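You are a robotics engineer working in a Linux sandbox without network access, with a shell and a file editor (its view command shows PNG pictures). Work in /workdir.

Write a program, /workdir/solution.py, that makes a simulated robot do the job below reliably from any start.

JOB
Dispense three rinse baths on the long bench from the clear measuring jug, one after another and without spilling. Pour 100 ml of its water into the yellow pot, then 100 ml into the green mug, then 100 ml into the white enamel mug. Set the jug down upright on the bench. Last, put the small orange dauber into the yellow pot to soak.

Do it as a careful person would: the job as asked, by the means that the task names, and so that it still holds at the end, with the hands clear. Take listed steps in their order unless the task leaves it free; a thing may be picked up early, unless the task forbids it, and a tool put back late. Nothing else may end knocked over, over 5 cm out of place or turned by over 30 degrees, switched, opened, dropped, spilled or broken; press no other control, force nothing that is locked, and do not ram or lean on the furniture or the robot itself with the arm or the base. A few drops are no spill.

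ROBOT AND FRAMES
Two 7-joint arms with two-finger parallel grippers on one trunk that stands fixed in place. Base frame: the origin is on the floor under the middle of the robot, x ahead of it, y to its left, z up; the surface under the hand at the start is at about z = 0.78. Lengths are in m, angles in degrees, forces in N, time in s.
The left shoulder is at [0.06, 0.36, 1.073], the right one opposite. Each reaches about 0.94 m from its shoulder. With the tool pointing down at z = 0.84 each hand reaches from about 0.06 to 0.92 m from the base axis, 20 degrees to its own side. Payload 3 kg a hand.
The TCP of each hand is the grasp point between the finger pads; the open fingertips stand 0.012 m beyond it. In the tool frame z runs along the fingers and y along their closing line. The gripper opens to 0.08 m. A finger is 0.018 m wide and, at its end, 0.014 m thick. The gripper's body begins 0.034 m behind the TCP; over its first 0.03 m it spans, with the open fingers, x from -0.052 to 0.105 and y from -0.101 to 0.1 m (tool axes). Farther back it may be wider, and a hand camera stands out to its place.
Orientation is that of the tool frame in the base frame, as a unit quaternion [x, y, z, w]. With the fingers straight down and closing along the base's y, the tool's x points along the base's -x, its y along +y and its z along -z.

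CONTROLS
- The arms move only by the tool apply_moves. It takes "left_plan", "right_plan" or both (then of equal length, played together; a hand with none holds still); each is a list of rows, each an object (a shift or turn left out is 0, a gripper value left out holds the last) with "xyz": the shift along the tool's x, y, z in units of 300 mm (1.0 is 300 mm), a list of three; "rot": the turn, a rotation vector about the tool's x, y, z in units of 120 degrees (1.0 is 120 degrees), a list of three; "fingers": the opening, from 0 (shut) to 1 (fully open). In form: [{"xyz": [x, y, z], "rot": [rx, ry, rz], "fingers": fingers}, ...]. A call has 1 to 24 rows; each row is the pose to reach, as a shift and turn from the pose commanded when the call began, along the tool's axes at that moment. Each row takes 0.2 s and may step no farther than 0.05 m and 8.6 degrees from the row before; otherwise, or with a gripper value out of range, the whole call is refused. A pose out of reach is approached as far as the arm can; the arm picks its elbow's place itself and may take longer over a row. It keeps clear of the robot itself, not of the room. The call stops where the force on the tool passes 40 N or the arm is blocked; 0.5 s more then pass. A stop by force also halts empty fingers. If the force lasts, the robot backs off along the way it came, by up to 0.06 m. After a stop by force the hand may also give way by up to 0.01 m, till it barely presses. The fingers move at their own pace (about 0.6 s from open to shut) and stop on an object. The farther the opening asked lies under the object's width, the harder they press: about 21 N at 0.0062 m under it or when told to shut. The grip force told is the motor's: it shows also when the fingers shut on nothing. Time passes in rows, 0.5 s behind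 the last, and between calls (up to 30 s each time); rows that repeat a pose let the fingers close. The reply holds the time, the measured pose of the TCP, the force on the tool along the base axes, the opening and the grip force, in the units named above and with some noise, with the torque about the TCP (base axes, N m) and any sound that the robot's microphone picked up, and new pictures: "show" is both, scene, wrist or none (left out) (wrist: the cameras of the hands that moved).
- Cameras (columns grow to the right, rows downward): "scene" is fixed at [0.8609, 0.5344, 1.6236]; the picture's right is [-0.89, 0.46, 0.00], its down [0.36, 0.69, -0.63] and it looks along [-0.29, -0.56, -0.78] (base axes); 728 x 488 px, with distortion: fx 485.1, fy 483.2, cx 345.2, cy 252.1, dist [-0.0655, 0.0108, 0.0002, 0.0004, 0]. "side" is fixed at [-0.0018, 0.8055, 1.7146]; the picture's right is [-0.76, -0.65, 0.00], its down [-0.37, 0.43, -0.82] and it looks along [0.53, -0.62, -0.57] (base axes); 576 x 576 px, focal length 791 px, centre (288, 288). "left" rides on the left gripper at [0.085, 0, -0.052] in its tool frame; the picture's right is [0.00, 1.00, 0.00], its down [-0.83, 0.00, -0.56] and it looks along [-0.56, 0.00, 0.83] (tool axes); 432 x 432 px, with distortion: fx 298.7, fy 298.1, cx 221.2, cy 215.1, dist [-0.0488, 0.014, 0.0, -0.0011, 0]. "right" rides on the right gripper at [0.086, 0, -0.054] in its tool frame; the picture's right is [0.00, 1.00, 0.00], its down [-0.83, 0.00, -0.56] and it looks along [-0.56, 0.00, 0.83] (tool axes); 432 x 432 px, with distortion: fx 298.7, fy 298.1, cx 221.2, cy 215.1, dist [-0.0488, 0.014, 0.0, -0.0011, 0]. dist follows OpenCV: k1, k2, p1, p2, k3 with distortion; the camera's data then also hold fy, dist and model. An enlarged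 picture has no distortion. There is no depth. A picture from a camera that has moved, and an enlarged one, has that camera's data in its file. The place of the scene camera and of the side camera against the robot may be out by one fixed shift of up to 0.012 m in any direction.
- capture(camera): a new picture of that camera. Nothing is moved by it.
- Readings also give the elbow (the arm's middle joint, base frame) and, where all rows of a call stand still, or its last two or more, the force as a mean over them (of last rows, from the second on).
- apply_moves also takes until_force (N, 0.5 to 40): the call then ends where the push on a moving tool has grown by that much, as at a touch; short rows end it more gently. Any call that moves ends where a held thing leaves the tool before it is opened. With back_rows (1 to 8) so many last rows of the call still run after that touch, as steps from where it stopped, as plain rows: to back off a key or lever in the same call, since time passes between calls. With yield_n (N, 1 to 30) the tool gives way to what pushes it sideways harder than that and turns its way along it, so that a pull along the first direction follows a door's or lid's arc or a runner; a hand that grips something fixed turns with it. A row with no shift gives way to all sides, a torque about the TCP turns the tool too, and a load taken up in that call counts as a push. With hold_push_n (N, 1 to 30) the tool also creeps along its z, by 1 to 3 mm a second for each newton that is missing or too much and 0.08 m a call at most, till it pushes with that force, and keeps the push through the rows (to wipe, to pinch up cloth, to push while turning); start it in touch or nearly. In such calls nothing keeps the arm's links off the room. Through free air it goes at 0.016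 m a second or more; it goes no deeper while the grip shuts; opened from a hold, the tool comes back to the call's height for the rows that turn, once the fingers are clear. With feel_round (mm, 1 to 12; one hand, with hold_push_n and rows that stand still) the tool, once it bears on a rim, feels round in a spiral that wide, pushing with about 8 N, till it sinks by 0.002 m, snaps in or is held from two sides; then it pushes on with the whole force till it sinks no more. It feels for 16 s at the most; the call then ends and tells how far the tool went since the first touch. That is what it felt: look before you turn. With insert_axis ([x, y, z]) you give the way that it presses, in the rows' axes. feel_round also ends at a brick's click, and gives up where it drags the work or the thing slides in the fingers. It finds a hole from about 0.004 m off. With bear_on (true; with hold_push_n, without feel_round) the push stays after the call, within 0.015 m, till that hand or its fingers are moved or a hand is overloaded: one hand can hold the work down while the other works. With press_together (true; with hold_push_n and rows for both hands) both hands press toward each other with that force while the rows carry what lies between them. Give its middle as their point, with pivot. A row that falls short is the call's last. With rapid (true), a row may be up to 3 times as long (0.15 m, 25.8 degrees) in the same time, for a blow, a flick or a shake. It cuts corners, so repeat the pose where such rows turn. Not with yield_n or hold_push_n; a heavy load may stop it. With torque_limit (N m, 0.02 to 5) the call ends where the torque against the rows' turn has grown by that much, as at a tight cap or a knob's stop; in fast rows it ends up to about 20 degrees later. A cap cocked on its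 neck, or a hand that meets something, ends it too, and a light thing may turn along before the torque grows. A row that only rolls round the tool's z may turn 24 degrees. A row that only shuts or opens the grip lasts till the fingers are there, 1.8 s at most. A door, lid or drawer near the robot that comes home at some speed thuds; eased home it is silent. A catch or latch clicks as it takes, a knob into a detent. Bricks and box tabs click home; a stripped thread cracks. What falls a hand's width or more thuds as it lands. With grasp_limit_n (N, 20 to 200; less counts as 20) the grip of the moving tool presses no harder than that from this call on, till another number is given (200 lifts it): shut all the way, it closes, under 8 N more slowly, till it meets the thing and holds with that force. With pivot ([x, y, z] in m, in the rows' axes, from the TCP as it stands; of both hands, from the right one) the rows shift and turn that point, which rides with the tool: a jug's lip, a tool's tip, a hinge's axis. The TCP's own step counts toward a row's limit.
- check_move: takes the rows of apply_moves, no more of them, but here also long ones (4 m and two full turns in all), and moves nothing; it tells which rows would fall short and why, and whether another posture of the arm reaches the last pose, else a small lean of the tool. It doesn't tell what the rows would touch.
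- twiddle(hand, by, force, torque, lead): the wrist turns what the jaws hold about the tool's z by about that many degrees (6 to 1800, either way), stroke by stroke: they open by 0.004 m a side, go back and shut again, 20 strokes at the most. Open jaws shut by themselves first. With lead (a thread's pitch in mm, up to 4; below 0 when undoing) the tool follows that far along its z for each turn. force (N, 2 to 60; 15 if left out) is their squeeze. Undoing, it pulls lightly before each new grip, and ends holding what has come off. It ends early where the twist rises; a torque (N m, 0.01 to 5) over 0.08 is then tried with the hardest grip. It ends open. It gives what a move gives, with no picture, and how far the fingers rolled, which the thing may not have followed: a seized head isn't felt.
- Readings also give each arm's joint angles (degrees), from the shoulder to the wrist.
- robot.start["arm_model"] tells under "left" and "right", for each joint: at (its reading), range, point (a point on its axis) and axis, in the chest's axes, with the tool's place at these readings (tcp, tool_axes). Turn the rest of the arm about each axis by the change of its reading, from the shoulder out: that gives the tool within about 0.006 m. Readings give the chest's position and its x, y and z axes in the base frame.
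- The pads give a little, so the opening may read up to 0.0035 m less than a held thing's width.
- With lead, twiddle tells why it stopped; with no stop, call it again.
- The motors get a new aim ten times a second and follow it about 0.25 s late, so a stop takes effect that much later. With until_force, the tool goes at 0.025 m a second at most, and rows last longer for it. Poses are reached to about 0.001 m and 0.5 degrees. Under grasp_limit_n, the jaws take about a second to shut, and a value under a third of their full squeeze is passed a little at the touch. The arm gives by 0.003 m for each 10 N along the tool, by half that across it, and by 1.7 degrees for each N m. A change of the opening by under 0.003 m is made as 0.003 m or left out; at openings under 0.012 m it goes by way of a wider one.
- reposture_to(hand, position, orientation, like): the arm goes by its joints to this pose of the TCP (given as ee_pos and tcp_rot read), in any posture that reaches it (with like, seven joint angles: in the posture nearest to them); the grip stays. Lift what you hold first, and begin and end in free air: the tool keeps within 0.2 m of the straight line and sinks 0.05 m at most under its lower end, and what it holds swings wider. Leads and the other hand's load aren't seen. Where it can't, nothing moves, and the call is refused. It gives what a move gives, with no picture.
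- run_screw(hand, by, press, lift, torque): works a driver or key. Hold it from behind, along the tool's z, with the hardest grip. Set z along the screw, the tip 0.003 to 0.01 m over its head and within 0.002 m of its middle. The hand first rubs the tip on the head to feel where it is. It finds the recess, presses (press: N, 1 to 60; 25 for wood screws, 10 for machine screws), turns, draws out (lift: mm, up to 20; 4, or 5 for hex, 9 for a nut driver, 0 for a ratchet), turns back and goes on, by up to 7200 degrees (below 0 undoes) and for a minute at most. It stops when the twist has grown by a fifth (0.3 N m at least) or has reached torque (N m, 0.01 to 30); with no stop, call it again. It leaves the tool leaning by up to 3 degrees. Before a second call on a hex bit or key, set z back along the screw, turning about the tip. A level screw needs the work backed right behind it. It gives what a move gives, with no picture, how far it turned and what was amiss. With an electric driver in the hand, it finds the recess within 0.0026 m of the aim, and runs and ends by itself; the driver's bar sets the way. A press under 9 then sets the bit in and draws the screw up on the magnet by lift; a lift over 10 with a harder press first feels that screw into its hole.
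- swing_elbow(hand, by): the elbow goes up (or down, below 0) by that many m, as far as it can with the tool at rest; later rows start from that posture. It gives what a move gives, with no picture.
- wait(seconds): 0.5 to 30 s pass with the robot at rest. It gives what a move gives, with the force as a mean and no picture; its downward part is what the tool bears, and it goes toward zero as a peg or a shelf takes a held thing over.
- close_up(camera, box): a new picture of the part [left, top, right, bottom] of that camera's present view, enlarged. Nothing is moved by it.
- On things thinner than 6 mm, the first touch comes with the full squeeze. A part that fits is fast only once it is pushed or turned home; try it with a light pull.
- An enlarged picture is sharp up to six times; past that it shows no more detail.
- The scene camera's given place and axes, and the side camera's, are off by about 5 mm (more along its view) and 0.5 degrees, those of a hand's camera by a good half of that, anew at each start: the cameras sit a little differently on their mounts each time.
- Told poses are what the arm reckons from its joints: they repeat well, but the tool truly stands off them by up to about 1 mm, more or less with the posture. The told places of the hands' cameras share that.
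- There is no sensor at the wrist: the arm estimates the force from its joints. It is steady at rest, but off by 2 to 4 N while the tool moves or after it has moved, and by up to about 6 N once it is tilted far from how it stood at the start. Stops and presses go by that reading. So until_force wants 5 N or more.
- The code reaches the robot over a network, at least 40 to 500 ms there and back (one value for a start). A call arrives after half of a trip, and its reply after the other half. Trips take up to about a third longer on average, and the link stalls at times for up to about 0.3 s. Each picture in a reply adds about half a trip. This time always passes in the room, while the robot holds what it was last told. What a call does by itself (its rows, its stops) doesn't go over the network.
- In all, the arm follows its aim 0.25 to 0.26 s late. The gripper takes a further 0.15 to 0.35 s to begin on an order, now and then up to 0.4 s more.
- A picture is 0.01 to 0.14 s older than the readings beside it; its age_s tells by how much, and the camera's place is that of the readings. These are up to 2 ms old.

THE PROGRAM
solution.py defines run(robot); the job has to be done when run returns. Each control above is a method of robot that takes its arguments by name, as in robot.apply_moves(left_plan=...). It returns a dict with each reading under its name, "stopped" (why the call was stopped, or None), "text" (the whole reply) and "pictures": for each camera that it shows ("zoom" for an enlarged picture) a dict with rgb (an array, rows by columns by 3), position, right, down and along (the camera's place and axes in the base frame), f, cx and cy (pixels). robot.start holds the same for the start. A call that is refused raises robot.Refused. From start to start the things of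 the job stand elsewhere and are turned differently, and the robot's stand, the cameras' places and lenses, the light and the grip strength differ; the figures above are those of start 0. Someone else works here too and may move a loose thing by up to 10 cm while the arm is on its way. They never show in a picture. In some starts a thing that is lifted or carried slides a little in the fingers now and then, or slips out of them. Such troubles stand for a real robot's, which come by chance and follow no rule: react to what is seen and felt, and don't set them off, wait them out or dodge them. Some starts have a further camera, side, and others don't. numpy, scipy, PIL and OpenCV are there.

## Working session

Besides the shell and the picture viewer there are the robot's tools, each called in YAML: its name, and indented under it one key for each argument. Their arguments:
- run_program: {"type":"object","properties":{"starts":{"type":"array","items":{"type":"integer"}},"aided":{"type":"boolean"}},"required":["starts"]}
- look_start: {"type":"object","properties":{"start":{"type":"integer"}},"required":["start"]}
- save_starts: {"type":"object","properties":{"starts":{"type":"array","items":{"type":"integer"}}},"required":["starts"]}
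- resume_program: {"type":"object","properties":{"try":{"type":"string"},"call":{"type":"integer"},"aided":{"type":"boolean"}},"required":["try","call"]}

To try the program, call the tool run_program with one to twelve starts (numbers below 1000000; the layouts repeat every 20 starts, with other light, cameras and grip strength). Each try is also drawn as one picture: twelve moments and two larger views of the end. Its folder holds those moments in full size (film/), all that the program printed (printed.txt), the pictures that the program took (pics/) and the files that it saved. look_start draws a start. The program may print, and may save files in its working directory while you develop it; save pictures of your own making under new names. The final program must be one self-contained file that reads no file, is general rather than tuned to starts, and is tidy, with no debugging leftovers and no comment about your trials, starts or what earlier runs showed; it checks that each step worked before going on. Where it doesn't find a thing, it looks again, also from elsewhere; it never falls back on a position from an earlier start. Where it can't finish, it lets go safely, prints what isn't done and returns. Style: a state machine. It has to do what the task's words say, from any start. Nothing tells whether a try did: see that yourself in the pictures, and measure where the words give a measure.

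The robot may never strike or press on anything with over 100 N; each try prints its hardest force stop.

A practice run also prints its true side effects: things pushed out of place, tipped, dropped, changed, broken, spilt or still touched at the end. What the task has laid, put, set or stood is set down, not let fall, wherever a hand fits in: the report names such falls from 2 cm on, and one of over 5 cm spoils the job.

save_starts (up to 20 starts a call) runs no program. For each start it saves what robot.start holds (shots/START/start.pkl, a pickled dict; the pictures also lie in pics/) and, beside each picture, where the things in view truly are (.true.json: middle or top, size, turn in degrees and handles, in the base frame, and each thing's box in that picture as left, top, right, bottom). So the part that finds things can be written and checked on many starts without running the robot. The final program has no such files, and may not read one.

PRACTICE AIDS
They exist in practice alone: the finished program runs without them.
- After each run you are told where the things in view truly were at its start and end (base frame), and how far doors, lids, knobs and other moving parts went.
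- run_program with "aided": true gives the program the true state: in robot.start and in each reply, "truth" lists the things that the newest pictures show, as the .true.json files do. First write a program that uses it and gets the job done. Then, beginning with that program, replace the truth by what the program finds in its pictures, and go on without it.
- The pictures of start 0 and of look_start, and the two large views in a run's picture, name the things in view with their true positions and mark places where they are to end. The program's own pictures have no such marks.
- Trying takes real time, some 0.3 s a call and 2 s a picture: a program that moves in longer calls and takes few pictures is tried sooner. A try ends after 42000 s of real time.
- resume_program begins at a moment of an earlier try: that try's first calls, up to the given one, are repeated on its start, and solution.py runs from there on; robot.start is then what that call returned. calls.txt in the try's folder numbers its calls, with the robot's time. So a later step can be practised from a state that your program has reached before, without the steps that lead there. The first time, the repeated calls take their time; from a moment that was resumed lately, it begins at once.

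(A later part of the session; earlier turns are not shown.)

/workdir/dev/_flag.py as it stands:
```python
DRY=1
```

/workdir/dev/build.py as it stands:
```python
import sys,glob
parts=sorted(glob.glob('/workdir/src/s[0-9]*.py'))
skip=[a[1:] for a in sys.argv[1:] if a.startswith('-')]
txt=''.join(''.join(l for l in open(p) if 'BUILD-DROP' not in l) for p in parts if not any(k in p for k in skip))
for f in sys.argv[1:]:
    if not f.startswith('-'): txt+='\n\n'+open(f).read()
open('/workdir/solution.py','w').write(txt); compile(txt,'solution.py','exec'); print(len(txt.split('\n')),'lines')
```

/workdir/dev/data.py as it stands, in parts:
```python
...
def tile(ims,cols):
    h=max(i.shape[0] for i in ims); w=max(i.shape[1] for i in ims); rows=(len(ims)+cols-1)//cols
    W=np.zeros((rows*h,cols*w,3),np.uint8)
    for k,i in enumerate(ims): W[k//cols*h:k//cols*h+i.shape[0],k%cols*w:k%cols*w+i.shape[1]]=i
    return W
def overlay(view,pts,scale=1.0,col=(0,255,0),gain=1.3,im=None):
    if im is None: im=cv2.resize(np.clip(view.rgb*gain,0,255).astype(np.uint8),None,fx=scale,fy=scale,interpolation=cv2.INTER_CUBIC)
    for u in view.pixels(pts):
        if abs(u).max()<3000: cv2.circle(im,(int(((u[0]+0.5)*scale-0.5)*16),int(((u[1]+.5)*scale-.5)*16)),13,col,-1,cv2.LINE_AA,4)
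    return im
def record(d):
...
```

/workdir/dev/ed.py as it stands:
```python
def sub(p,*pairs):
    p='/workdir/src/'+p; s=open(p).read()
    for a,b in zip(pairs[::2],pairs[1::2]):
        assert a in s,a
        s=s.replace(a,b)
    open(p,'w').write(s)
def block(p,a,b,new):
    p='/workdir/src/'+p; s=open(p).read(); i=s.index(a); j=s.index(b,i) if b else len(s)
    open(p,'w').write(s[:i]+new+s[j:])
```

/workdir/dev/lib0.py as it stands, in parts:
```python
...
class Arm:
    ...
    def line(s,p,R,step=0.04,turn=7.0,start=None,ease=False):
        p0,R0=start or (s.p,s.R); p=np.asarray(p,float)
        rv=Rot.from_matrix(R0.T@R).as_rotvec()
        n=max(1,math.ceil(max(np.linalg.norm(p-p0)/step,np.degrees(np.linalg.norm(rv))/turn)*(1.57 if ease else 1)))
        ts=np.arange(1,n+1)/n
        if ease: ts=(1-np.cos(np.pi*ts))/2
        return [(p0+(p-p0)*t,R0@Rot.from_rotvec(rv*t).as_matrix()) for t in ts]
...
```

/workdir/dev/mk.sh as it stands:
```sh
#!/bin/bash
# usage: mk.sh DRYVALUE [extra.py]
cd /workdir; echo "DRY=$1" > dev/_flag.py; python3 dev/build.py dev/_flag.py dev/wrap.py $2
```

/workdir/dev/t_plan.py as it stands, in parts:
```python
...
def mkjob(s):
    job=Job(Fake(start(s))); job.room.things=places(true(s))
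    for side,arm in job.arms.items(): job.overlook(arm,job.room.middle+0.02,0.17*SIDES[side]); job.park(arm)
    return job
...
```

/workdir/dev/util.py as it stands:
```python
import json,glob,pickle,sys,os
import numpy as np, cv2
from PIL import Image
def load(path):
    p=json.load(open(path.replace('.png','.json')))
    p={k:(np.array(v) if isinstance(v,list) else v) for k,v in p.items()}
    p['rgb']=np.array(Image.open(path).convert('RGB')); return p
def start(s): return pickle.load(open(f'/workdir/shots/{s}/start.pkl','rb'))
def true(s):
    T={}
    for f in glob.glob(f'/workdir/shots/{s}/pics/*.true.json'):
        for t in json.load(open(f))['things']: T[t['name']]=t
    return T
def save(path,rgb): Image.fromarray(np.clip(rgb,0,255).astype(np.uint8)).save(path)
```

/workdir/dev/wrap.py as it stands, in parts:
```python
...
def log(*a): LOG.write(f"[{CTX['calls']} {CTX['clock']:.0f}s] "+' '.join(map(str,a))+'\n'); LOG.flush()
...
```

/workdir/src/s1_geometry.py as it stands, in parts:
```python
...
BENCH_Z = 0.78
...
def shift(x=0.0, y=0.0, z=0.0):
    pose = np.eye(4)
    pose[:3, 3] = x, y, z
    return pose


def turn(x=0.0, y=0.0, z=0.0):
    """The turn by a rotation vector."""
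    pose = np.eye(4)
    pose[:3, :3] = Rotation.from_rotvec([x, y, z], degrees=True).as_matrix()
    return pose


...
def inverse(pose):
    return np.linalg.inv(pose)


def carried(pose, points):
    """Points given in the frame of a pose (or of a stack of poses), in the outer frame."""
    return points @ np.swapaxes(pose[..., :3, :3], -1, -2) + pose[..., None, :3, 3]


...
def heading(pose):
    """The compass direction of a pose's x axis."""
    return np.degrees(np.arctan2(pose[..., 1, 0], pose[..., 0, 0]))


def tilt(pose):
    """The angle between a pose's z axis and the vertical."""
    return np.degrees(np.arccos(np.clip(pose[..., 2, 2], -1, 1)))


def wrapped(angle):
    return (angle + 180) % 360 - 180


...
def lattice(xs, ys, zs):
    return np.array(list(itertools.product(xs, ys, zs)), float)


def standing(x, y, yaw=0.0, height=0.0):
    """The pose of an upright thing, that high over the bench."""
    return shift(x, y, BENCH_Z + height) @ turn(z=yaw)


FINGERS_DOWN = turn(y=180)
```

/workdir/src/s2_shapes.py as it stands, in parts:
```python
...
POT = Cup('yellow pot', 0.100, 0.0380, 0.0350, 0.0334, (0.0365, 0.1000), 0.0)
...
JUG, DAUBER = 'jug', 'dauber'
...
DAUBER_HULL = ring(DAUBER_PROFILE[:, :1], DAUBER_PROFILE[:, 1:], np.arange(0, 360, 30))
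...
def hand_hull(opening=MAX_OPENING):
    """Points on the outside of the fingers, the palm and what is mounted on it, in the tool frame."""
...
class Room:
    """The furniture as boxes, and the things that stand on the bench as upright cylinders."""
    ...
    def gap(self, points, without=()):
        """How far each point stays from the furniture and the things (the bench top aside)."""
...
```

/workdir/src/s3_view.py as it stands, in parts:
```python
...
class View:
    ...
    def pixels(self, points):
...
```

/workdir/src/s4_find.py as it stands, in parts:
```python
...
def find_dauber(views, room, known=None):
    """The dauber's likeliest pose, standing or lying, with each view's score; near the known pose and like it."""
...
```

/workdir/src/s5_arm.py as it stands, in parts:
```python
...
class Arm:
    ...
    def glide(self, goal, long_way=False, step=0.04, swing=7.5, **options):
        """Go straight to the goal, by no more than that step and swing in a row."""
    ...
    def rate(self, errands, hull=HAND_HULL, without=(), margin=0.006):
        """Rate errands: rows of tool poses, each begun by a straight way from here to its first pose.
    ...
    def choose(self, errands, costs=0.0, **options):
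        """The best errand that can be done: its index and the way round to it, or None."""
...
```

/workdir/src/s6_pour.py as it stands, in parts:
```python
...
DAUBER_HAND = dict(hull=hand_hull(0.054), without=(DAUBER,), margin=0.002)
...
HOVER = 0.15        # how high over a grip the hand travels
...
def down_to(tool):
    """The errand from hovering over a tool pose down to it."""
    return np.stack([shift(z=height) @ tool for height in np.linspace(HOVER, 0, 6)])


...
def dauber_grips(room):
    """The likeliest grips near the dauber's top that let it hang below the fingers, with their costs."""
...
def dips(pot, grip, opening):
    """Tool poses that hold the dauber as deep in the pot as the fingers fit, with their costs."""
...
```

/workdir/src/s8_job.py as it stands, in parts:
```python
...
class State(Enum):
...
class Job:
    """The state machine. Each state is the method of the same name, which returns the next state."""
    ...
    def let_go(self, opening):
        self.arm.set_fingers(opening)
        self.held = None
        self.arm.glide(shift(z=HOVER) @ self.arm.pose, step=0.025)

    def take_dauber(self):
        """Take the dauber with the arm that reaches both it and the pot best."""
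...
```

```bash
cd /workdir/dev; cat > t_spin.py <<'EOF'
from data import *
for d in sorted(glob.glob('../runs/%s_start*'%sys.argv[1])):
    R=[r for r in pickle.load(open(d+'/rec.pkl','rb')) if 'n' in r]; line=[]
    for r,nx in zip(R,R[1:]):
        if r['state']=='gauge' and r['call']=='close_up' and nx['grip'] is not None:
            t=r['truth']['measuring jug']; fresh=heading(r['tool']@inverse(r['fresh'])); est=heading(r['tool']@inverse(nx['grip']))
            line.append('%+.0f/%+.0f'%(wrapped(est-fresh),wrapped(t['yaw']+180-fresh)))
    print(d[-8:],*line)
EOF
python3 t_spin.py 020; cd ..; for s in 15 6 8; do echo "## $s"; grep -vE " look | == (gauge|recover)" runs/020_start$s/log.txt | cut -c1-150; done
```

```text
0_start1 -2/-2 -10/-10 -2/-1 +4/+4 +9/+10
_start15 +3/+1 +2/+1 +1/+0 +4/+5 +8/+10
0_start6 +3/+2 +3/+3 +4/+3 +7/+7
0_start8 -2/-1 -2/-2 -2/-2 -3/-2 -3/-2
## 15
[0 0s] == survey
[18 40s] SHAKE jug [-0.096 -0.008]
[18 40s] == take_jug
[22 50s] !! Stopped things have moved near the jug
[27 60s] == survey
[42 94s] == take_jug
[56 120s]   fit None slide -2 true slide -0
[61 128s]   fit 428.3 ml slide -1 true slide 0
[61 128s] gauge 428.3 dose -28.3 d [ 1.2 -2.6  0.8] [-0.17  0.28  2.89] tilt 0.5 true 1 side -159 leads [0.15]
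[61 128s] SHAKE yellow pot [0.059 0.076]
[61 128s] == pour
[67 137s] == pour
[69 140s] SLID measuring jug [ 5.6 38.9 44. ] -> [ 5.  38.9 51.1] tilt 0 z [0.902, 1.048] o 0.0047
[74 141s]   fit None slide 6 true slide 7
[86 164s]   fit 428.3 ml slide 6 true slide 7
[86 164s] gauge 428.3 dose 0.0 d [ 0.9 -2.  -6.2] [-0.61  0.08  2.18] tilt 0.4 true 0 side -158 leads [0.15]
[86 164s] SHAKE green mug [-0.028 -0.053]
[86 164s] == pour
[91 170s] == pour
[98 174s]   fit None slide 6 true slide 7
[107 193s] SLID measuring jug [ 5.  38.9 51.1] -> [ 5.  38.6 55.2] tilt 0 z [0.904, 1.05] o 0.0047
[110 195s]   fit 429.0 ml slide 11 true slide 12
[110 195s] gauge 429.0 dose -0.7 d [  0.6  -1.5 -10.8] [-0.76  0.09  1.44] tilt 0.2 true 0 side -157 leads [0.15]
[110 195s] SHAKE enamel mug [ 0.052 -0.028]
[110 195s] == pour
[113 202s] SLID measuring jug [ 5.  38.6 55.2] -> [ 5.3 39.  58.4] tilt 0 z [0.905, 1.052] o 0.0047
[115 202s] == pour
[122 206s]   fit None slide 15 true slide 14
[122 206s] == set_down
[130 222s] apply_moves real 8 robot 3.1 stopped in row 12 (left hand): the force on the tool changed by as much as was asked; the  
[131 223s] SLID measuring jug [ 5.3 39.  58.4] -> [ 5.3 39.1 62. ] tilt 0 z [0.78, 0.925] o 0.0343
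[136 228s] == take_jug
[152 259s]   fit None slide 7 true slide 6
[157 266s]   fit 432.4 ml slide 8 true slide 6
[157 266s] gauge 432.4 dose -3.4 d [-1.4 -3.2 -7.9] [-0.07  0.78  3.5 ] tilt 0.9 true 1 side 152 leads [0.15]
[157 266s] == pour
[164 273s]   fit None slide 9 true slide 8
[176 296s]   fit 432.3 ml slide 10 true slide 9
[176 296s] gauge 432.3 dose 0.1 d [ -2.8  -7.4 -10.4] [0.49 0.48 8.12] tilt 0.8 true 1 side 148 leads [0.15]
[176 296s] == set_down
[185 313s] SLID measuring jug [  6.2 -38.9  50.3] -> [  5.6 -40.   53.5] tilt 0 z [0.78, 0.925] o 0.0328
[190 318s] SHAKE dauber [-0.03 -0.01]
[190 318s] == take_dauber
[194 323s] !! Stopped things have moved near the dauber
[199 334s] == survey
[214 369s] == take_dauber
[227 395s] SHAKE yellow pot [0.039 0.043]
[227 395s] == soak
[233 402s] == soak
[245 418s] SLID mask dauber [-3.5 -0.4 25.2] -> [-7.9  3.  56. ] tilt 0 z [0.784, 0.838] o 0.0257
[247 422s] == check
[255 432s] END real 1357
## 6
[0 0s] == survey
[18 43s] SHAKE jug [-0.088  0.04 ]
[18 43s] == take_jug
[22 53s] !! Stopped things have moved near the jug
[27 64s] == survey
[42 101s] == take_jug
[56 128s]   fit None slide -1 true slide 1
[61 136s]   fit 382.3 ml slide -0 true slide 1
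[61 136s] gauge 382.3 dose 17.7 d [ 1.1 -2.4  0.3] [-0.27  0.68  2.72] tilt 0.7 true 1 side -159 leads [0.15]
[61 136s] SHAKE yellow pot [0.059 0.076]
[61 136s] == pour
[69 147s]   fit None slide -0 true slide 1
[74 161s] == pour
[81 165s]   fit None slide 0 true slide 1
[94 193s]   fit 382.3 ml slide -0 true slide 1
[94 193s] gauge 382.3 dose 0.0 d [ 1.3 -2.7  0.3] [-0.2   0.56  3.01] tilt 0.2 true 0 side -159 leads [0.15]
[94 193s] SHAKE green mug [0.051 0.029]
[94 193s] == pour
[99 202s] == pour
[106 207s]   fit None slide -1 true slide 0
[118 232s]   fit 380.9 ml slide 2 true slide 4
[118 232s] gauge 380.9 dose 1.4 d [ 1.6 -3.3 -1.9] [-0.48  0.49  3.74] tilt 0.4 true 1 side -160 leads [0.15]
[118 232s] SHAKE enamel mug [ 0.039 -0.055]
[118 232s] == pour
[123 240s] == pour
[130 245s]   fit None slide 2 true slide 3
[137 262s] SLID measuring jug [ 5.8 39.  45. ] -> [ 5.5 39.2 50.4] tilt 1 z [0.906, 1.054] o 0.0043
[142 271s]   fit 381.3 ml slide 5 true slide 7
[142 271s] gauge 381.3 dose -0.4 d [ 3.1 -6.1 -4.8] [-1.03  0.37  6.9 ] tilt 0.8 true 1 side -163 leads [0.15]
[142 271s] == set_down
[150 289s] apply_moves real 9 robot 3.7 stopped in row 14 (left hand): the force on the tool changed by as much as was asked; the  
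[156 296s] SHAKE dauber [-0.041  0.075]
[156 296s] == take_dauber
[163 312s] !! Stopped things have moved near the dauber
[169 326s] == survey
[184 364s] == take_dauber
[196 392s] SHAKE yellow pot [-0.02   0.058]
[196 392s] == soak
[202 398s] == soak
[214 417s] SLID mask dauber [ 1.8  0.2 22.6] -> [-0.2  1.4 56.6] tilt 0 z [0.784, 0.838] o 0.0248
[216 421s] == check
[224 433s] END real 1422
## 8
[0 0s] == survey
[18 41s] SHAKE jug [0.06 0.  ]
[18 41s] == take_jug
[18 41s] == fetch_jug
[23 50s] !! Stopped things have moved near the jug
[28 60s] == survey
[43 96s] == take_jug
[57 120s]   fit None slide 1 true slide -0
[63 132s]   fit 431.9 ml slide 1 true slide 0
[63 132s] gauge 431.9 dose -31.9 d [-0.8  1.8 -1.3] [-0.09  0.34 -2.  ] tilt 0.3 true 1 side -154 leads [0.15]
[63 132s] SHAKE yellow pot [ 0.028 -0.052]
[63 132s] == pour
[63 132s] == set_down
[69 145s] == set_down
[77 159s] apply_moves real 12 robot 3.8 stopped in row 14 (left hand): the force on the tool changed by as much as was asked; the  
[83 166s] == take_jug
[97 190s]   fit None slide 3 true slide 1
[103 204s]   fit 431.5 ml slide 1 true slide -0
[103 204s] gauge 431.5 dose 0.4 d [-1.   2.3 -1.3] [ 0.49  0.59 -2.48] tilt 1.1 true 1 side -153 leads [0.15]
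[103 204s] == pour
[110 209s]   fit None slide 1 true slide 0
[122 229s]   fit 432.0 ml slide 2 true slide -0
[122 229s] gauge 432.0 dose -0.5 d [-1.   2.3 -1.5] [ 0.43  0.55 -2.5 ] tilt 0.2 true 0 side -153 leads [0.15]
[122 229s] SHAKE green mug [-0.025  0.02 ]
[122 229s] == pour
[128 239s] == pour
[135 245s]   fit None slide 1 true slide 0
[147 267s]   fit 432.0 ml slide 1 true slide 0
[147 267s] gauge 432.0 dose -0.0 d [-1.   2.4 -1.3] [ 0.28  0.51 -2.64] tilt 0.3 true 0 side -153 leads [0.15]
[147 267s] SHAKE enamel mug [0.037 0.057]
[147 267s] == pour
[153 278s] == pour
[160 282s]   fit None slide 2 true slide 0
[173 309s]   fit 431.5 ml slide 1 true slide -0
[173 309s] gauge 431.5 dose 0.5 d [-1.   2.4 -1.2] [ 0.17  0.4  -2.62] tilt 0.4 true 0 side -153 leads [0.15]
[173 309s] == set_down
[181 326s] apply_moves real 9 robot 3.6 stopped in row 14 (left hand): the force on the tool changed by as much as was asked; the  
[187 332s] SHAKE dauber [-0.02   0.058]
[187 332s] == take_dauber
[193 346s] !! Stopped things have moved near the dauber
[198 358s] == survey
[213 394s] == take_dauber
[225 421s] SHAKE yellow pot [0.039 0.043]
[225 421s] == soak
[231 427s] == soak
[243 444s] SLID mask dauber [ 1.8 -0.6 23.9] -> [ 2.8 -0.4 57.8] tilt 0 z [0.784, 0.838] o 0.0229
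[245 448s] == check
[253 458s] END real 1448
```

```bash
cd /workdir; for s in 17 42 49 3 6; do echo "## $s"; awk '/== /{st=$4} st=="pour" && / look /' runs/019_start$s/log.txt | cut -c1-80 | head -4; done; echo; awk '/== /{st=$4} st=="pour" && /( look |SHAKE|TRUTH)/' runs/020_start6/log.txt | cut -c1-120; ls runs/020_start6; ls shots | wc -l; ls shots/0 shots/0/pics
```

```text
## 17
[79 145s] look r z 1.021 o 0.0046 yel?:3 gre:1 ena:1 dau:2
[83 150s] look r z 0.983 o 0.0046 yel:3 gre:1 ena:1 dau:2
[98 180s] look r z 1.028 o 0.0041 yel?:3 gre:1 ena:1 dau:2
[102 186s] look r z 0.989 o 0.0041 yel:3 gre:1 ena:1 dau:2
## 42
[71 126s] look r z 1.020 o 0.0046 yel?:3 gre:1 ena:1 dau:1
[75 131s] look r z 0.980 o 0.0046 yel:3 gre:1 ena:1 dau:1
[90 161s] look r z 1.020 o 0.0046 yel?:3 gre:1 ena:1 dau:1
[94 167s] look r z 0.983 o 0.0046 yel:3 gre:1 ena:1 dau:1
## 49
[72 145s] look r z 1.025 o 0.0046 yel:2 gre:1 ena:1 dau:1
[76 151s] look r z 1.002 o 0.0046 yel:2 gre:1 ena:1 dau:1
[90 182s] look r z 1.026 o 0.0046 yel?:2 gre:1 ena:1 dau:1
[94 188s] look r z 0.983 o 0.0046 yel:2 gre:1 ena:1 dau:1
## 3
[43 80s] look l z 1.024 o 0.0044 yel:2 gre:2 ena:1 dau?:0
[47 85s] look l z 0.999 o 0.0041 yel:2 gre:2 ena:1 dau:1
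[62 115s] look l z 1.031 o 0.0041 yel:2 gre:2 ena:1 dau?:1
[66 120s] look l z 1.001 o 0.0041 yel:2 gre:2 ena:1 dau?:1
## 6
[75 152s] look r z 1.027 o 0.0043 yel?:1 gre:1 ena:3 dau:2
[79 159s] look r z 0.984 o 0.0043 yel:1 gre:1 ena:3 dau:2
[92 188s] look r z 1.027 o 0.0043 yel:2 gre:1 ena:3 dau:2
[96 195s] look r z 0.999 o 0.0043 yel:2 gre:1 ena:3 dau:2

[67 147s] look l z 1.024 o 0.0047 yel?:95 gre:1 ena:2 dau?:1
[73 156s] look l z 0.999 o 0.0047 yel:4 gre:1 ena:2 dau:1
[79 165s] look l z 1.024 o 0.0047 yel:2 gre:1 ena:2 dau:1
[85 173s] look l z 0.998 o 0.0047 yel:2 gre:1 ena:2 dau:1
[99 202s] look l z 1.024 o 0.0047 yel:2 gre:1 ena:2 dau:0
[104 207s] look l z 1.023 o 0.0047 yel:2 gre:1 ena:2 dau:0
[110 215s] look l z 0.981 o 0.0047 yel:2 gre:1 ena:3 dau:0
[123 240s] look l z 1.026 o 0.0047 yel:2 gre:1 ena:6 dau:0
[128 245s] look l z 1.026 o 0.0047 yel:2 gre:1 ena:6 dau:0
[134 253s] look l z 0.959 o 0.0047 yel:2 gre:1 ena:6 dau:0
calls.txt
film.png
log.txt
printed.txt
rec.pkl
solution.py
trace.txt
38
shots/0:
pics
start.pkl

shots/0/pics:
000_left.json
000_left.png
000_left.true.json
000_right.json
000_right.png
000_right.true.json
000_scene.json
000_scene.png
000_scene.true.json
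000_side.json
000_side.png
000_side.true.json
```

View /workdir/runs/020_start1/film.png

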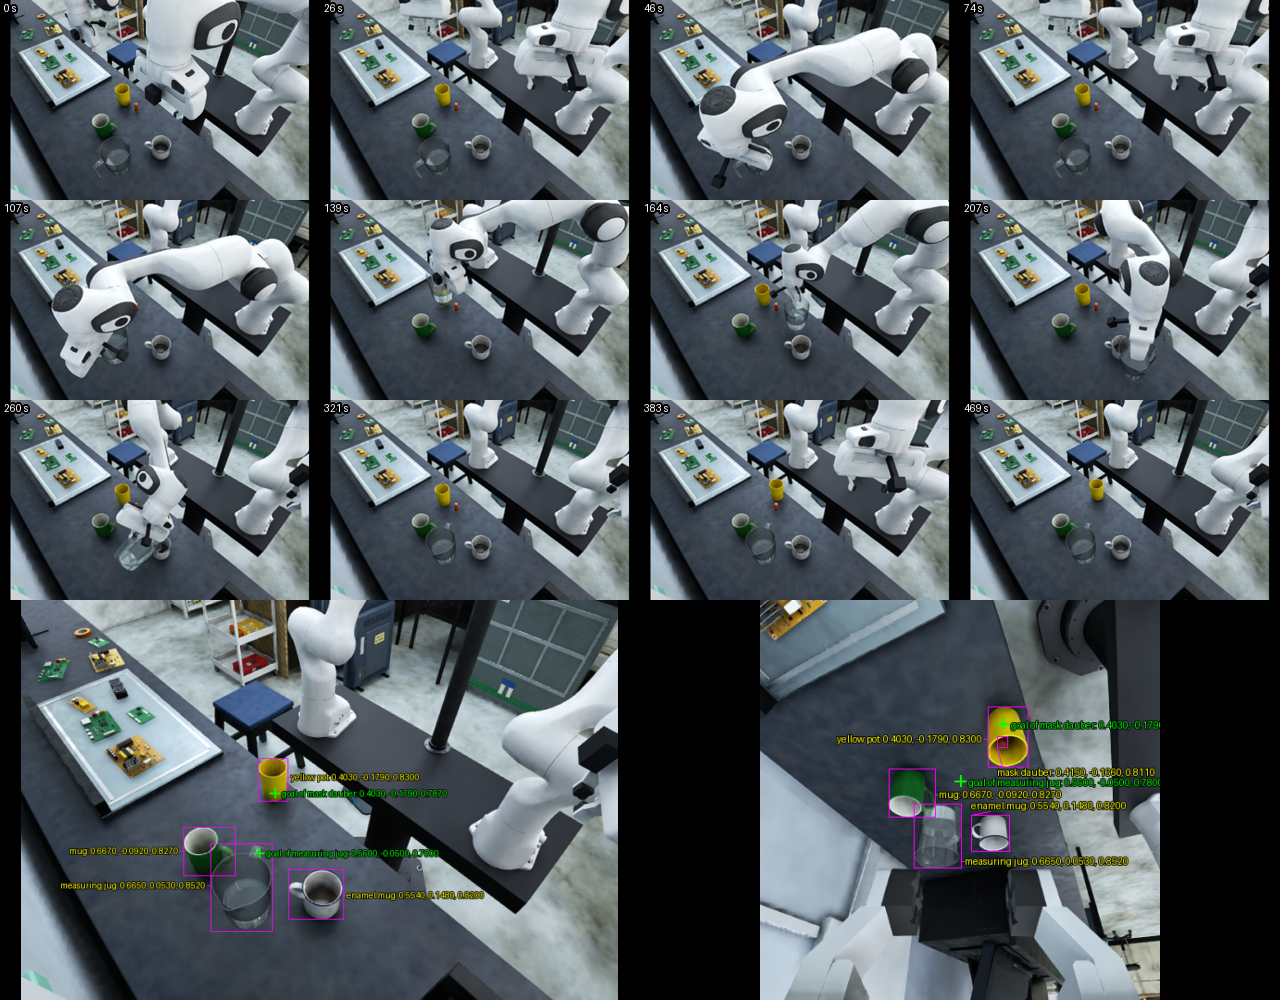

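```bash
cd /workdir; cat > dev/x_lay.py <<'EOF'
# dev test: lay the dauber down first, then let the state machine put it into the pot
_survey=Job.survey
def survey(self):
    r=_survey(self)
    if CTX.get('laid'): return r
    CTX['laid']=1; self.due=[]; self.jug_down=True
    self.take_dauber(); arm=self.arm; c=self.room.things[DAUBER][:3,3]; goals=[]; costs=[]
    rng=np.random.default_rng(int(c[0]*1000))
    for yaw in range(0,360,30):
        for lean in (40,-40):
            for dx in (0,0.03,0.06):
                d=standing(*c[:2],yaw)@shift(dx)@turn(y=lean); d=shift(z=BENCH_Z+0.004-carried(d,DAUBER_HULL)[:,2].min())@d; tool=d@turn(z=-heading(self.grip)+180)@self.grip
                if carried(tool,hand_hull(0.04))[:,2].min()>BENCH_Z+0.005: goals.append(tool); costs.append(dx*30+rng.uniform(0,3))
    ch=arm.choose([down_to(g) for g in goals],np.array(costs),hull=hand_hull(0.054),without=(DAUBER,),margin=0.01); g=goals[ch[0]]
    arm.glide(shift(z=HOVER)@g,ch[1]); arm.glide(g,step=0.02); self.let_go(0.04); log('LAID')
    return State.RECOVER
Job.survey=survey
EOF
bash dev/mk.sh 1 dev/x_lay.py
```

```text
1650 lines
```

run_program:
  starts: [0,3,7,9,12,14]
  aided: true

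```text
start 0: the program ran to its end; ended at 126 s after 61 calls; force stops 0; side effects: none; picture: runs/021_start0/film.png
truly, at the start (base frame, m): measuring jug middle [0.768, 0.113, 0.852], turned -80.0 degrees; yellow pot middle [0.719, -0.147, 0.83], turned 74.0 degrees; mug middle [0.507, 0.027, 0.827], turned -19.0 degrees; enamel mug middle [0.572, 0.166, 0.82], turned 1.0 degrees; long bench top top [0.66, 0.05, 0.78], turned -180.0 degrees; mask dauber middle [0.639, -0.093, 0.807], turned -153.0 degrees
truly, at the end (base frame, m): measuring jug middle [0.768, 0.113, 0.852], turned -80.0 degrees; yellow pot middle [0.719, -0.147, 0.83], turned 74.0 degrees; mug middle [0.507, 0.027, 0.827], turned -19.0 degrees; enamel mug middle [0.572, 0.166, 0.82], turned 1.0 degrees; long bench top top [0.66, 0.05, 0.78], turned -180.0 degrees; mask dauber middle [0.603, -0.106, 0.791], turned 117.0 degrees
TAKE_DAUBER: no arm can bring the dauber to the pot
Not done: soaking the dauber

start 3: the program ran to its end; ended at 127 s after 61 calls; force stops 0; side effects: none; picture: runs/021_start3/film.png
truly, at the start (base frame, m): measuring jug middle [0.724, 0.238, 0.852], turned 15.0 degrees; yellow pot middle [0.68, -0.04, 0.83], turned -2.0 degrees; mug middle [0.45, -0.107, 0.827], turned 166.0 degrees; enamel mug middle [0.463, 0.24, 0.82], turned -141.0 degrees; long bench top top [0.61, 0.05, 0.78], turned -180.0 degrees; mask dauber middle [0.723, 0.054, 0.807], turned -32.0 degrees
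truly, at the end (base frame, m): measuring jug middle [0.724, 0.238, 0.852], turned 15.0 degrees; yellow pot middle [0.68, -0.04, 0.83], turned -2.0 degrees; mug middle [0.45, -0.107, 0.827], turned 166.0 degrees; enamel mug middle [0.463, 0.24, 0.82], turned -141.0 degrees; long bench top top [0.61, 0.05, 0.78], turned -180.0 degrees; mask dauber middle [0.624, 0.026, 0.791], turned 88.0 degrees
TAKE_DAUBER: no arm can bring the dauber to the pot
Not done: soaking the dauber

start 7: the program ran to its end; ended at 133 s after 62 calls; force stops 0; side effects: none; picture: runs/021_start7/film.png
truly, at the start (base frame, m): measuring jug middle [0.78, -0.026, 0.852], turned -137.0 degrees; yellow pot middle [0.569, -0.182, 0.83], turned -106.0 degrees; mug middle [0.568, 0.027, 0.827], turned 68.0 degrees; enamel mug middle [0.58, 0.207, 0.82], turned -76.0 degrees; long bench top top [0.66, 0.05, 0.78], turned -180.0 degrees; mask dauber middle [0.622, -0.078, 0.807], turned -51.0 degrees; power board middle [0.74, -0.48, 0.813], turned -87.0 degrees
truly, at the end (base frame, m): measuring jug middle [0.78, -0.026, 0.852], turned -137.0 degrees; yellow pot middle [0.569, -0.182, 0.83], turned -106.0 degrees; mug middle [0.568, 0.027, 0.827], turned 68.0 degrees; enamel mug middle [0.58, 0.207, 0.82], turned -76.0 degrees; long bench top top [0.66, 0.05, 0.78], turned -180.0 degrees; mask dauber middle [0.527, -0.074, 0.791], turned -89.0 degrees
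TAKE_DAUBER: no arm can bring the dauber to the pot
Not done: soaking the dauber

start 9: the program ran to its end; ended at 72 s after 31 calls; force stops 0; side effects: mask dauber is still touched; picture: runs/021_start9/film.png
truly, at the start (base frame, m): measuring jug middle [0.812, 0.105, 0.852], turned 33.0 degrees; yellow pot middle [0.758, -0.224, 0.83], turned -48.0 degrees; mug middle [0.51, -0.069, 0.827], turned 174.0 degrees; enamel mug middle [0.55, 0.208, 0.82], turned -127.0 degrees; long bench top top [0.66, 0.05, 0.78], turned -180.0 degrees; mask dauber middle [0.836, -0.105, 0.807], turned -155.0 degrees
truly, at the end (base frame, m): measuring jug middle [0.812, 0.105, 0.852], turned 33.0 degrees; yellow pot middle [0.758, -0.224, 0.83], turned -48.0 degrees; mug middle [0.51, -0.069, 0.827], turned 174.0 degrees; enamel mug middle [0.55, 0.208, 0.82], turned -127.0 degrees; long bench top top [0.66, 0.05, 0.78], turned -180.0 degrees; mask dauber middle [0.836, -0.105, 0.957], turned -155.0 degrees; power board middle [0.74, -0.48, 0.813], turned -87.0 degrees
Traceback (most recent call last):
  File "solution.py", line 1615, in run
    try: _run(Proxy(robot))
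         ~~~~^^^^^^^^^^^^^^
  File "solution.py", line 1517, in run
    state = getattr(job, state.name.lower())()
  File "solution.py", line 1646, in survey
    ch=arm.choose([down_to(g) for g in goals],np.array(costs),hull=hand_hull(0.054),without=(DAUBER,),margin=0.01); g=goals[ch[0]]
                                                                                                                            ~~^^^
TypeError: 'NoneType' object is not subscriptable

start 12: the program ran to its end; ended at 137 s after 62 calls; force stops 0; side effects: none; picture: runs/021_start12/film.png
truly, at the start (base frame, m): measuring jug middle [0.853, 0.205, 0.852], turned 49.0 degrees; yellow pot middle [0.77, -0.049, 0.83], turned 150.0 degrees; mug middle [0.575, -0.093, 0.827], turned 67.0 degrees; enamel mug middle [0.678, 0.139, 0.82], turned -104.0 degrees; long bench top top [0.71, 0.0, 0.78], turned 180.0 degrees; mask dauber middle [0.614, -0.201, 0.807], turned 77.0 degrees
truly, at the end (base frame, m): measuring jug middle [0.853, 0.205, 0.852], turned 49.0 degrees; yellow pot middle [0.77, -0.049, 0.83], turned 150.0 degrees; mug middle [0.575, -0.093, 0.827], turned 67.0 degrees; enamel mug middle [0.678, 0.139, 0.82], turned -104.0 degrees; long bench top top [0.71, 0.0, 0.78], turned 180.0 degrees; mask dauber middle [0.613, -0.234, 0.791], turned 180.0 degrees
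TAKE_DAUBER: no arm can bring the dauber to the pot
Not done: soaking the dauber

start 14: the program ran to its end; ended at 132 s after 60 calls; force stops 0; side effects: none; picture: runs/021_start14/film.png
truly, at the start (base frame, m): measuring jug middle [0.781, 0.196, 0.852], turned -137.0 degrees; yellow pot middle [0.626, -0.167, 0.83], turned 130.0 degrees; mug middle [0.681, -0.029, 0.827], turned -1.0 degrees; enamel mug middle [0.572, 0.168, 0.82], turned 30.0 degrees; long bench top top [0.66, 0.05, 0.78], turned -180.0 degrees; mask dauber middle [0.767, -0.153, 0.807], turned -161.0 degrees
truly, at the end (base frame, m): measuring jug middle [0.781, 0.196, 0.852], turned -137.0 degrees; yellow pot middle [0.626, -0.167, 0.83], turned 130.0 degrees; mug middle [0.681, -0.029, 0.827], turned -1.0 degrees; enamel mug middle [0.572, 0.168, 0.82], turned 30.0 degrees; long bench top top [0.66, 0.05, 0.78], turned -180.0 degrees; mask dauber middle [0.76, -0.166, 0.791], turned -160.0 degrees
TAKE_DAUBER: no arm can bring the dauber to the pot
Not done: soaking the dauber
```

```bash
cd /workdir/dev; cat t_dbg.py | head -50; cat > t_lie.py <<'EOF'
from data import *
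from s8_job import *
np.set_printoptions(suppress=True,linewidth=200,precision=3)
ims=[]
for d in sorted(glob.glob('../runs/021_start*')):
    P,_=record(d)
    if len(P)<14: continue
    r=P[-1]; room=Room(r['edge']); room.things=dict(r['things']); views=[q['view']() for q in P[-2:]]
    pose,sc=find_dauber(views,room); t=r['truth']['mask dauber']
    print(d[-8:],[q['state'] for q in P[-3:]],t['centre'],t['yaw'],t['tilt'],'est',carried(pose,np.array([[0,0,0.0265]])),'axis',pose[:3,2],sc)
    for v in views:
        c=v.pixels(carried(pose,np.array([[0,0,0.0265]])))[0].astype(int); im=overlay(v,carried(pose,DAUBER_HULL[::3]),4); 
        if 30<c.min() and c.max()<400: ims.append(im[4*c[1]-120:4*c[1]+120,4*c[0]-120:4*c[0]+120])
save('m.png',tile(ims,5))
EOF
python3 t_lie.py
```

```text
from t_plan import *
np.set_printoptions(suppress=True,linewidth=200,precision=3)
def fakegrasp(self,arm,thing,grip,long_way):
    if self.arm not in (None,arm): self.park(self.arm)
    self.arm=arm; g=self.room.things[thing]@grip; arm.glide(shift(z=HOVER)@g,long_way); arm.glide(g); arm.glide(shift(z=CARRY)@g); self.held,self.grip=thing,grip; arm.opening=0.02
    log.append(f'{arm.side[0]}:{thing}'+('%.0f'%np.degrees(np.arctan2(grip[1,3],grip[0,3])) if thing==JUG else '')+(f'[lean{180-tilt(g):.0f} z{grip[2,3]:.3f} gap{self.room.gap(carried(g,DAUBER_HAND["hull"]),(DAUBER,)).min():.3f}]' if thing==DAUBER else ''))
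Job.grasp=fakegrasp
Job.look=lambda self:(THINGS,None)
def play(self,poses,*a,**k): b=self.after(np.asarray(poses)); self.pose,self.joints=b.pose,b.joints; self.measured=self.pose
Arm.play=play; Arm.rest=lambda s,t:None
def gauge(self):
    g,c=gauging_poses(self.room,self.grip,self.other(self.arm).pose); ok=self.travel(self.arm,g,c,**laden(self.grip))
    k=np.abs(g-self.arm.pose).sum((1,2)).argmin(); log.append('g%.1f/%.1f'%(c[k],c.min()) if ok else 'NOGAUGE')
    if self.tipped is not None: self.volume-=100; self.due.pop(0); self.tipped=None; pass
    return State.POUR if self.due else State.SET_DOWN
Job.gauge=gauge; Job.check=lambda s:State.DONE
lg=Job.let_go
def let_go(self,o):
    log.append('down(%.2f %.2f %d)'%(*self.room.things[JUG][:2,3],heading(self.room.things[JUG])) if self.held==JUG else 'drop %.3f'%(carried(self.arm.pose@inverse(self.grip),DAUBER_HULL)[:,2].min()-0.787)); lg(self,o)
Job.let_go=let_go
SS=[int(a) for a in __import__("os").environ.get("SS","").split()] or range(20)
rng=np.random.default_rng(int(sys.argv[1]) if len(sys.argv)>1 else 0)
for s in SS:
    job=mkjob(s); log=[]; state=State.TAKE_JUG; t=time.process_time()
    if len(sys.argv)>1:
        while True:
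            th=THINGS[rng.integers(5)]; a=rng.uniform(0,360); P=shift(*ring(rng.uniform(0.05,0.1),0,a)[0])@job.room.things[th]@turn(z=rng.uniform(-30,30))
            if job.room.gap(P[None,:3,3]+[0,0,0.01],(th,))[0]>{JUG:0.1,DAUBER:0.025}.get(th,0.06) and P[0,3]>job.room.edge+0.04: break
        job.room.things[th]=P; log.append(f'moved {th} {P[:2,3]}')
    try:
        for k in range(25):
            if state is State.DONE: break
            state=getattr(job,state.name.lower())()
    except Failure as f: log.append(f'FAIL {f}')
    print(s,' '.join(log)[:260],'t%.0f'%(time.process_time()-t))Traceback (most recent call last):
  File "/workdir/dev/t_lie.py", line 14, in <module>
    save('m.png',tile(ims,5))
                 ~~~~^^^^^^^
  File "/workdir/dev/data.py", line 13, in tile
    h=max(i.shape[0] for i in ims); w=max(i.shape[1] for i in ims); rows=(len(ims)+cols-1)//cols
ValueError: max() iterable argument is empty
```

View /workdir/dev/m.png

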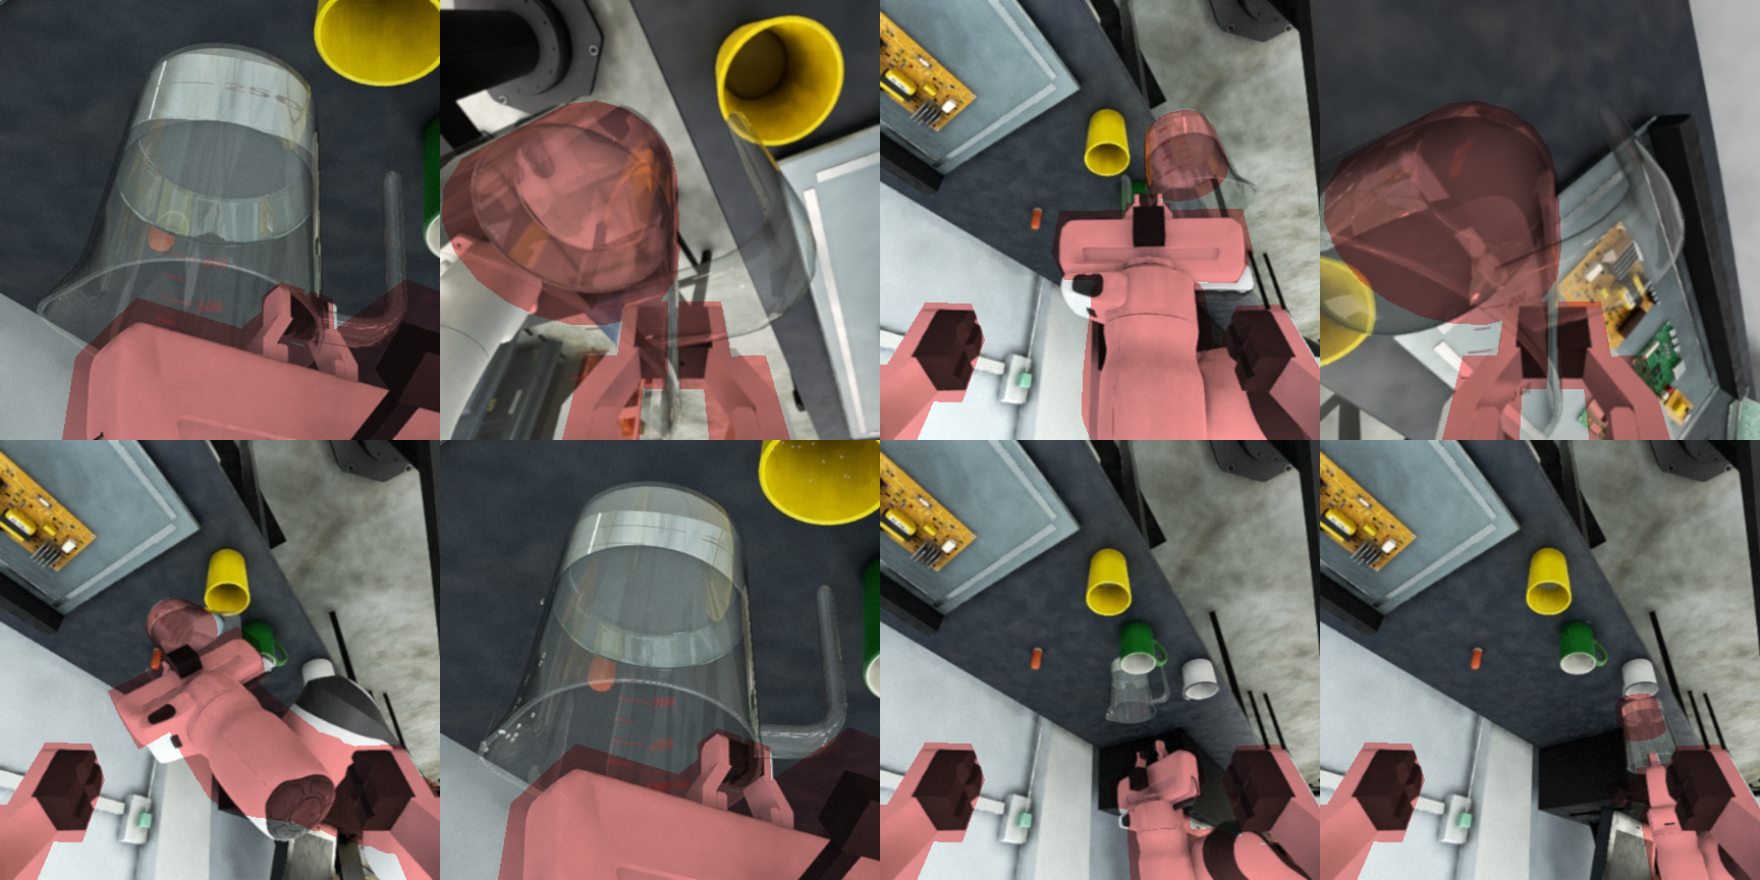

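```bash
cd /workdir/dev; sed -i 's/if len(P)<14: continue/if d.endswith("t9"): continue/' t_lie.py; python3 t_lie.py; cat t_plan.py | head -30
```

```text
1_start0 ['take_dauber', 'survey', 'survey'] [0.603, -0.106, 0.791] 117.0 91 est [[ 0.597 -0.111  0.79 ]] axis [0.885 0.466 0.   ] [0.73 0.88]
_start12 ['take_dauber', 'survey', 'survey'] [0.613, -0.234, 0.791] 180.0 91 est [[ 0.614 -0.236  0.79 ]] axis [ 0.046 -0.999  0.   ] [0.622 0.84 ]
_start14 ['take_dauber', 'survey', 'survey'] [0.76, -0.166, 0.791] -160.0 91 est [[ 0.762 -0.168  0.79 ]] axis [ 0.336 -0.942  0.   ] [0.643 0.88 ]
1_start3 ['take_dauber', 'survey', 'survey'] [0.624, 0.026, 0.791] 88.0 91 est [[0.618 0.026 0.79 ]] axis [ 1.    -0.031  0.   ] [0.876 0.837]
1_start7 ['take_dauber', 'survey', 'survey'] [0.527, -0.074, 0.791] -89.0 91 est [[ 0.522 -0.076  0.79 ]] axis [0.999 0.041 0.   ] [0.756 0.83 ]
from data import *
from s8_job import *
import time
class Fake:
    Refused=RuntimeError
    def __init__(s,st): s.start=st
    def check_move(s,**k): return {'text':''}
    def apply_moves(s,**k): raise NotImplementedError
def fakeglide(self,goal,long_way=False,**k):
    path=sweep(self.pose,goal[None],np.arange(1,21)/20,long_way)[0]; a=self.after(path); self.pose,self.joints=a.pose,a.joints; self.measured=self.pose
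Arm.glide=fakeglide
def mkjob(s):
    job=Job(Fake(start(s))); job.room.things=places(true(s))
    for side,arm in job.arms.items(): job.overlook(arm,job.room.middle+0.02,0.17*SIDES[side]); job.park(arm)
    return job
if __name__=='__main__':
  for s in range(20):
    job=mkjob(s); t=time.process_time()
    if len(job.room.things)<5: job.room.things={**places(true(s+20)),**job.room.things} if s not in (5,12) else job.room.things
    if len(job.room.things)<5: print(s,'incomplete'); continue
    o=[job.prospect(a,g)[0] for a in job.arms.values() for g in POURING_GRIPS]; t=time.process_time()-t
    J=job.room.things[JUG]
    rim=[a.rate(np.stack([down_to(J@g) for g in RIM_GRIPS]),without=(JUG,))[0].min() for a in job.arms.values()]
    D=job.room.things[DAUBER]; gs,cs=dauber_grips(D)
    d=[(a.rate(np.stack([down_to(D@g) for g in gs]),without=(DAUBER,JUG))[0]+cs).min() for a in job.arms.values()]
    print(s,'edge %.2f'%job.room.edge,'jug',np.round(J[:2,3],2),round(heading(J)),'pour',np.round(o,1),'rim',np.round(rim,1),'dauber',np.round(d,1),'t %.1f'%t)
```

View /workdir/dev/m.png

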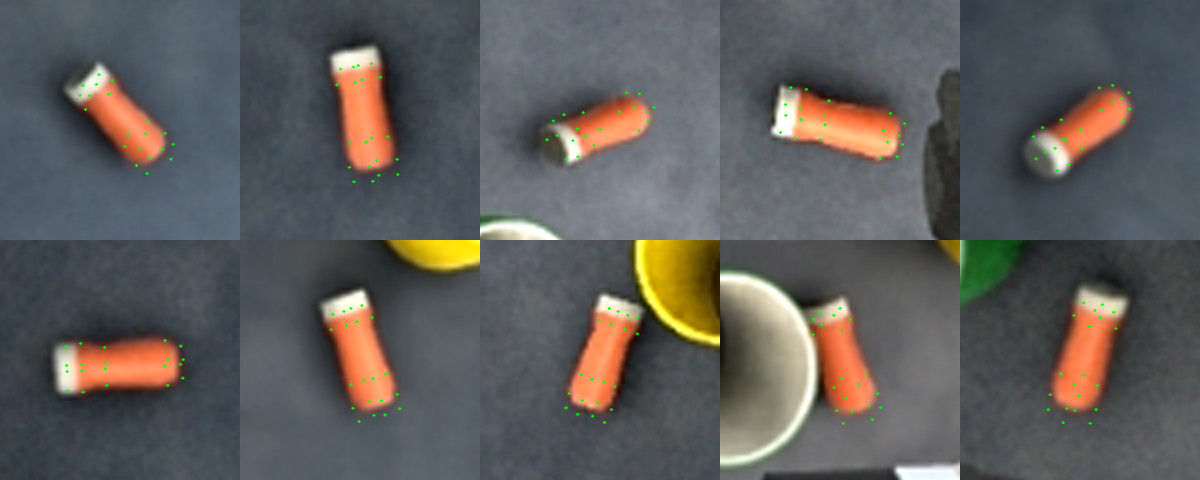

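```bash
cd /workdir/dev; cat > e9.py <<'EOF'
from ed import *
block('s6_pour.py','def dauber_grips(room):','def dips(','''def dauber_grips(room):
    """The likeliest grips on the dauber, with their costs. Those that let it hang below the fingers are best."""
    pose = room.things[DAUBER]
    if tilt(pose) > 45:
        leans, flips, _ = lattice([0, 15, -15, 30, -30, 45, -45], [0, 180], [0]).T
        grips = np.stack([shift(-0.0065, 0, 0.029 + 0.012 * lean / 45) @ turn(y=90 + lean) @ turn(z=flip)
                          for lean, flip in zip(leans, flips)])
        costs = -abs(leans) / 30
    else:
        yaws, leans, heights = lattice(range(0, 360, 10), [0, 8, -8, 17, -17, 30, -30, 45, -45], [0.051, 0.055]).T
        grips = np.stack([shift(z=height) @ turn(z=yaw) @ FINGERS_DOWN @ turn(y=lean)
                          for yaw, lean, height in zip(yaws, leans, heights)])
        costs = abs(leans) / 20 + 400 * (heights - heights.min())
    hands = carried(pose @ grips, DAUBER_HAND['hull'])
    costs = costs + 10 * np.exp(-room.gap(hands, (DAUBER,)).min(1) / 0.005)
    best = [index for index in np.argsort(costs) if hands[index, :, 2].min() > BENCH_Z + 0.001][:220]
    return grips[best], costs[best]


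''')
EOF
python3 e9.py; cat > t_lie.py <<'EOF'
from t_plan import *
np.set_printoptions(suppress=True,linewidth=200,precision=1)
for d in sorted(glob.glob('../runs/021_start*')):
    if d.endswith('t9'): continue
    P,_=record(d); r=P[-1]; s=int(d.split('start')[-1]); job=mkjob(s); room=job.room; room.things.update(r['things']); views=[q['view']() for q in P[-2:]]
    room.things[DAUBER],sc=find_dauber(views,room); D=room.things[DAUBER]; gs,cs=dauber_grips(room); E=np.stack([down_to(D@g) for g in gs])
    print(s,'lean',180-tilt(D@gs),'gap',1000*room.gap(carried(D@gs,DAUBER_HAND['hull']),(DAUBER,)).min(1))
    for a in job.arms.values(): print('   ',a.side,a.rate(E,**DAUBER_HAND)[0])
    print('    dips',[(len(t),round(float(c.min()/200-BENCH_Z),3) if len(t) else None) for t,c in (dips(room.things[POT],g,0.025) for g in gs)])
EOF
python3 t_lie.py
```

```text
0 lean [45. 30. 30. 15. 15.  0.  0. 15. 15. 30. 30. 45.] gap [ 34.4  20.4  20.4  12.9  12.9  12.8  12.8  -4.3  -4.3 -21.1 -21.1 -24.5]
    left [0.6 0.8 1.4 1.2 2.2 1.6 1.3 inf inf inf inf inf]
    right [2.5 1.5 1.5 1.4 1.5 1.3 1.4 inf inf inf inf inf]
    dips [(168, -0.732), (168, -0.725), (168, -0.725), (168, -0.718), (168, -0.718), (168, -0.716), (168, -0.716), (168, -0.724), (168, -0.724), (168, -0.731), (168, -0.731), (168, -0.737)]
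12 lean [15.  0. 15. 30. 15. 30.  0. 45. 45. 30. 15. 30.] gap [ 19.4  21.    4.5   2.1  -3.3  -4.3  -6.   -8.6  -8.8 -19.2 -21.1 -28.9]
    left [inf inf inf inf inf inf inf inf inf inf inf inf]
    right [0.8 0.7 2.7 2.8 inf inf inf inf inf inf inf inf]
    dips [(168, -0.718), (168, -0.716), (168, -0.724), (168, -0.725), (168, -0.724), (168, -0.731), (168, -0.716), (168, -0.737), (168, -0.732), (168, -0.725), (168, -0.718), (168, -0.731)]
14 lean [45. 30. 15. 15. 30.  0.  0. 30. 30. 15. 15. 45.] gap [ 18.   23.5   7.6   7.6  -1.8  -5.   -5.  -11.1 -11.1 -11.6 -11.6 -11.9]
    left [inf inf inf inf inf inf inf inf inf inf inf inf]
    right [1.1 0.9 2.  1.8 inf inf inf inf inf inf inf inf]
    dips [(168, -0.737), (168, -0.731), (168, -0.724), (168, -0.724), (168, -0.731), (168, -0.716), (168, -0.716), (168, -0.725), (168, -0.725), (168, -0.718), (168, -0.718), (168, -0.732)]
3 lean [45. 30. 15. 30. 15.  0.  0. 15. 15. 30. 30. 45.] gap [ 22.   23.2  11.1   6.6   4.2  -4.4  -4.4 -19.4 -19.4 -31.2 -31.2 -33.1]
    left [0.9 1.4 1.7 2.  2.3 inf inf inf inf inf inf inf]
    right [0.8 1.4 1.7 1.9 2.3 inf inf inf inf inf inf inf]
    dips [(168, -0.732), (168, -0.725), (168, -0.718), (168, -0.725), (168, -0.718), (168, -0.716), (168, -0.716), (168, -0.724), (168, -0.724), (168, -0.731), (168, -0.731), (168, -0.737)]
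7 lean [45. 30. 30. 15. 15.  0.  0. 45. 15. 15. 30. 30.] gap [ 17.9   7.2   7.2 -10.9 -10.9 -27.7 -27.7 -33.1 -34.4 -34.4 -34.8 -34.8]
    left [1.1 2.  3.  inf inf inf inf inf inf inf inf inf]
    right [1.5 2.2 2.9 inf inf inf inf inf inf inf inf inf]
    dips [(168, -0.732), (168, -0.725), (168, -0.725), (168, -0.718), (168, -0.718), (168, -0.716), (168, -0.716), (168, -0.737), (168, -0.724), (168, -0.724), (168, -0.731), (168, -0.731)]
```

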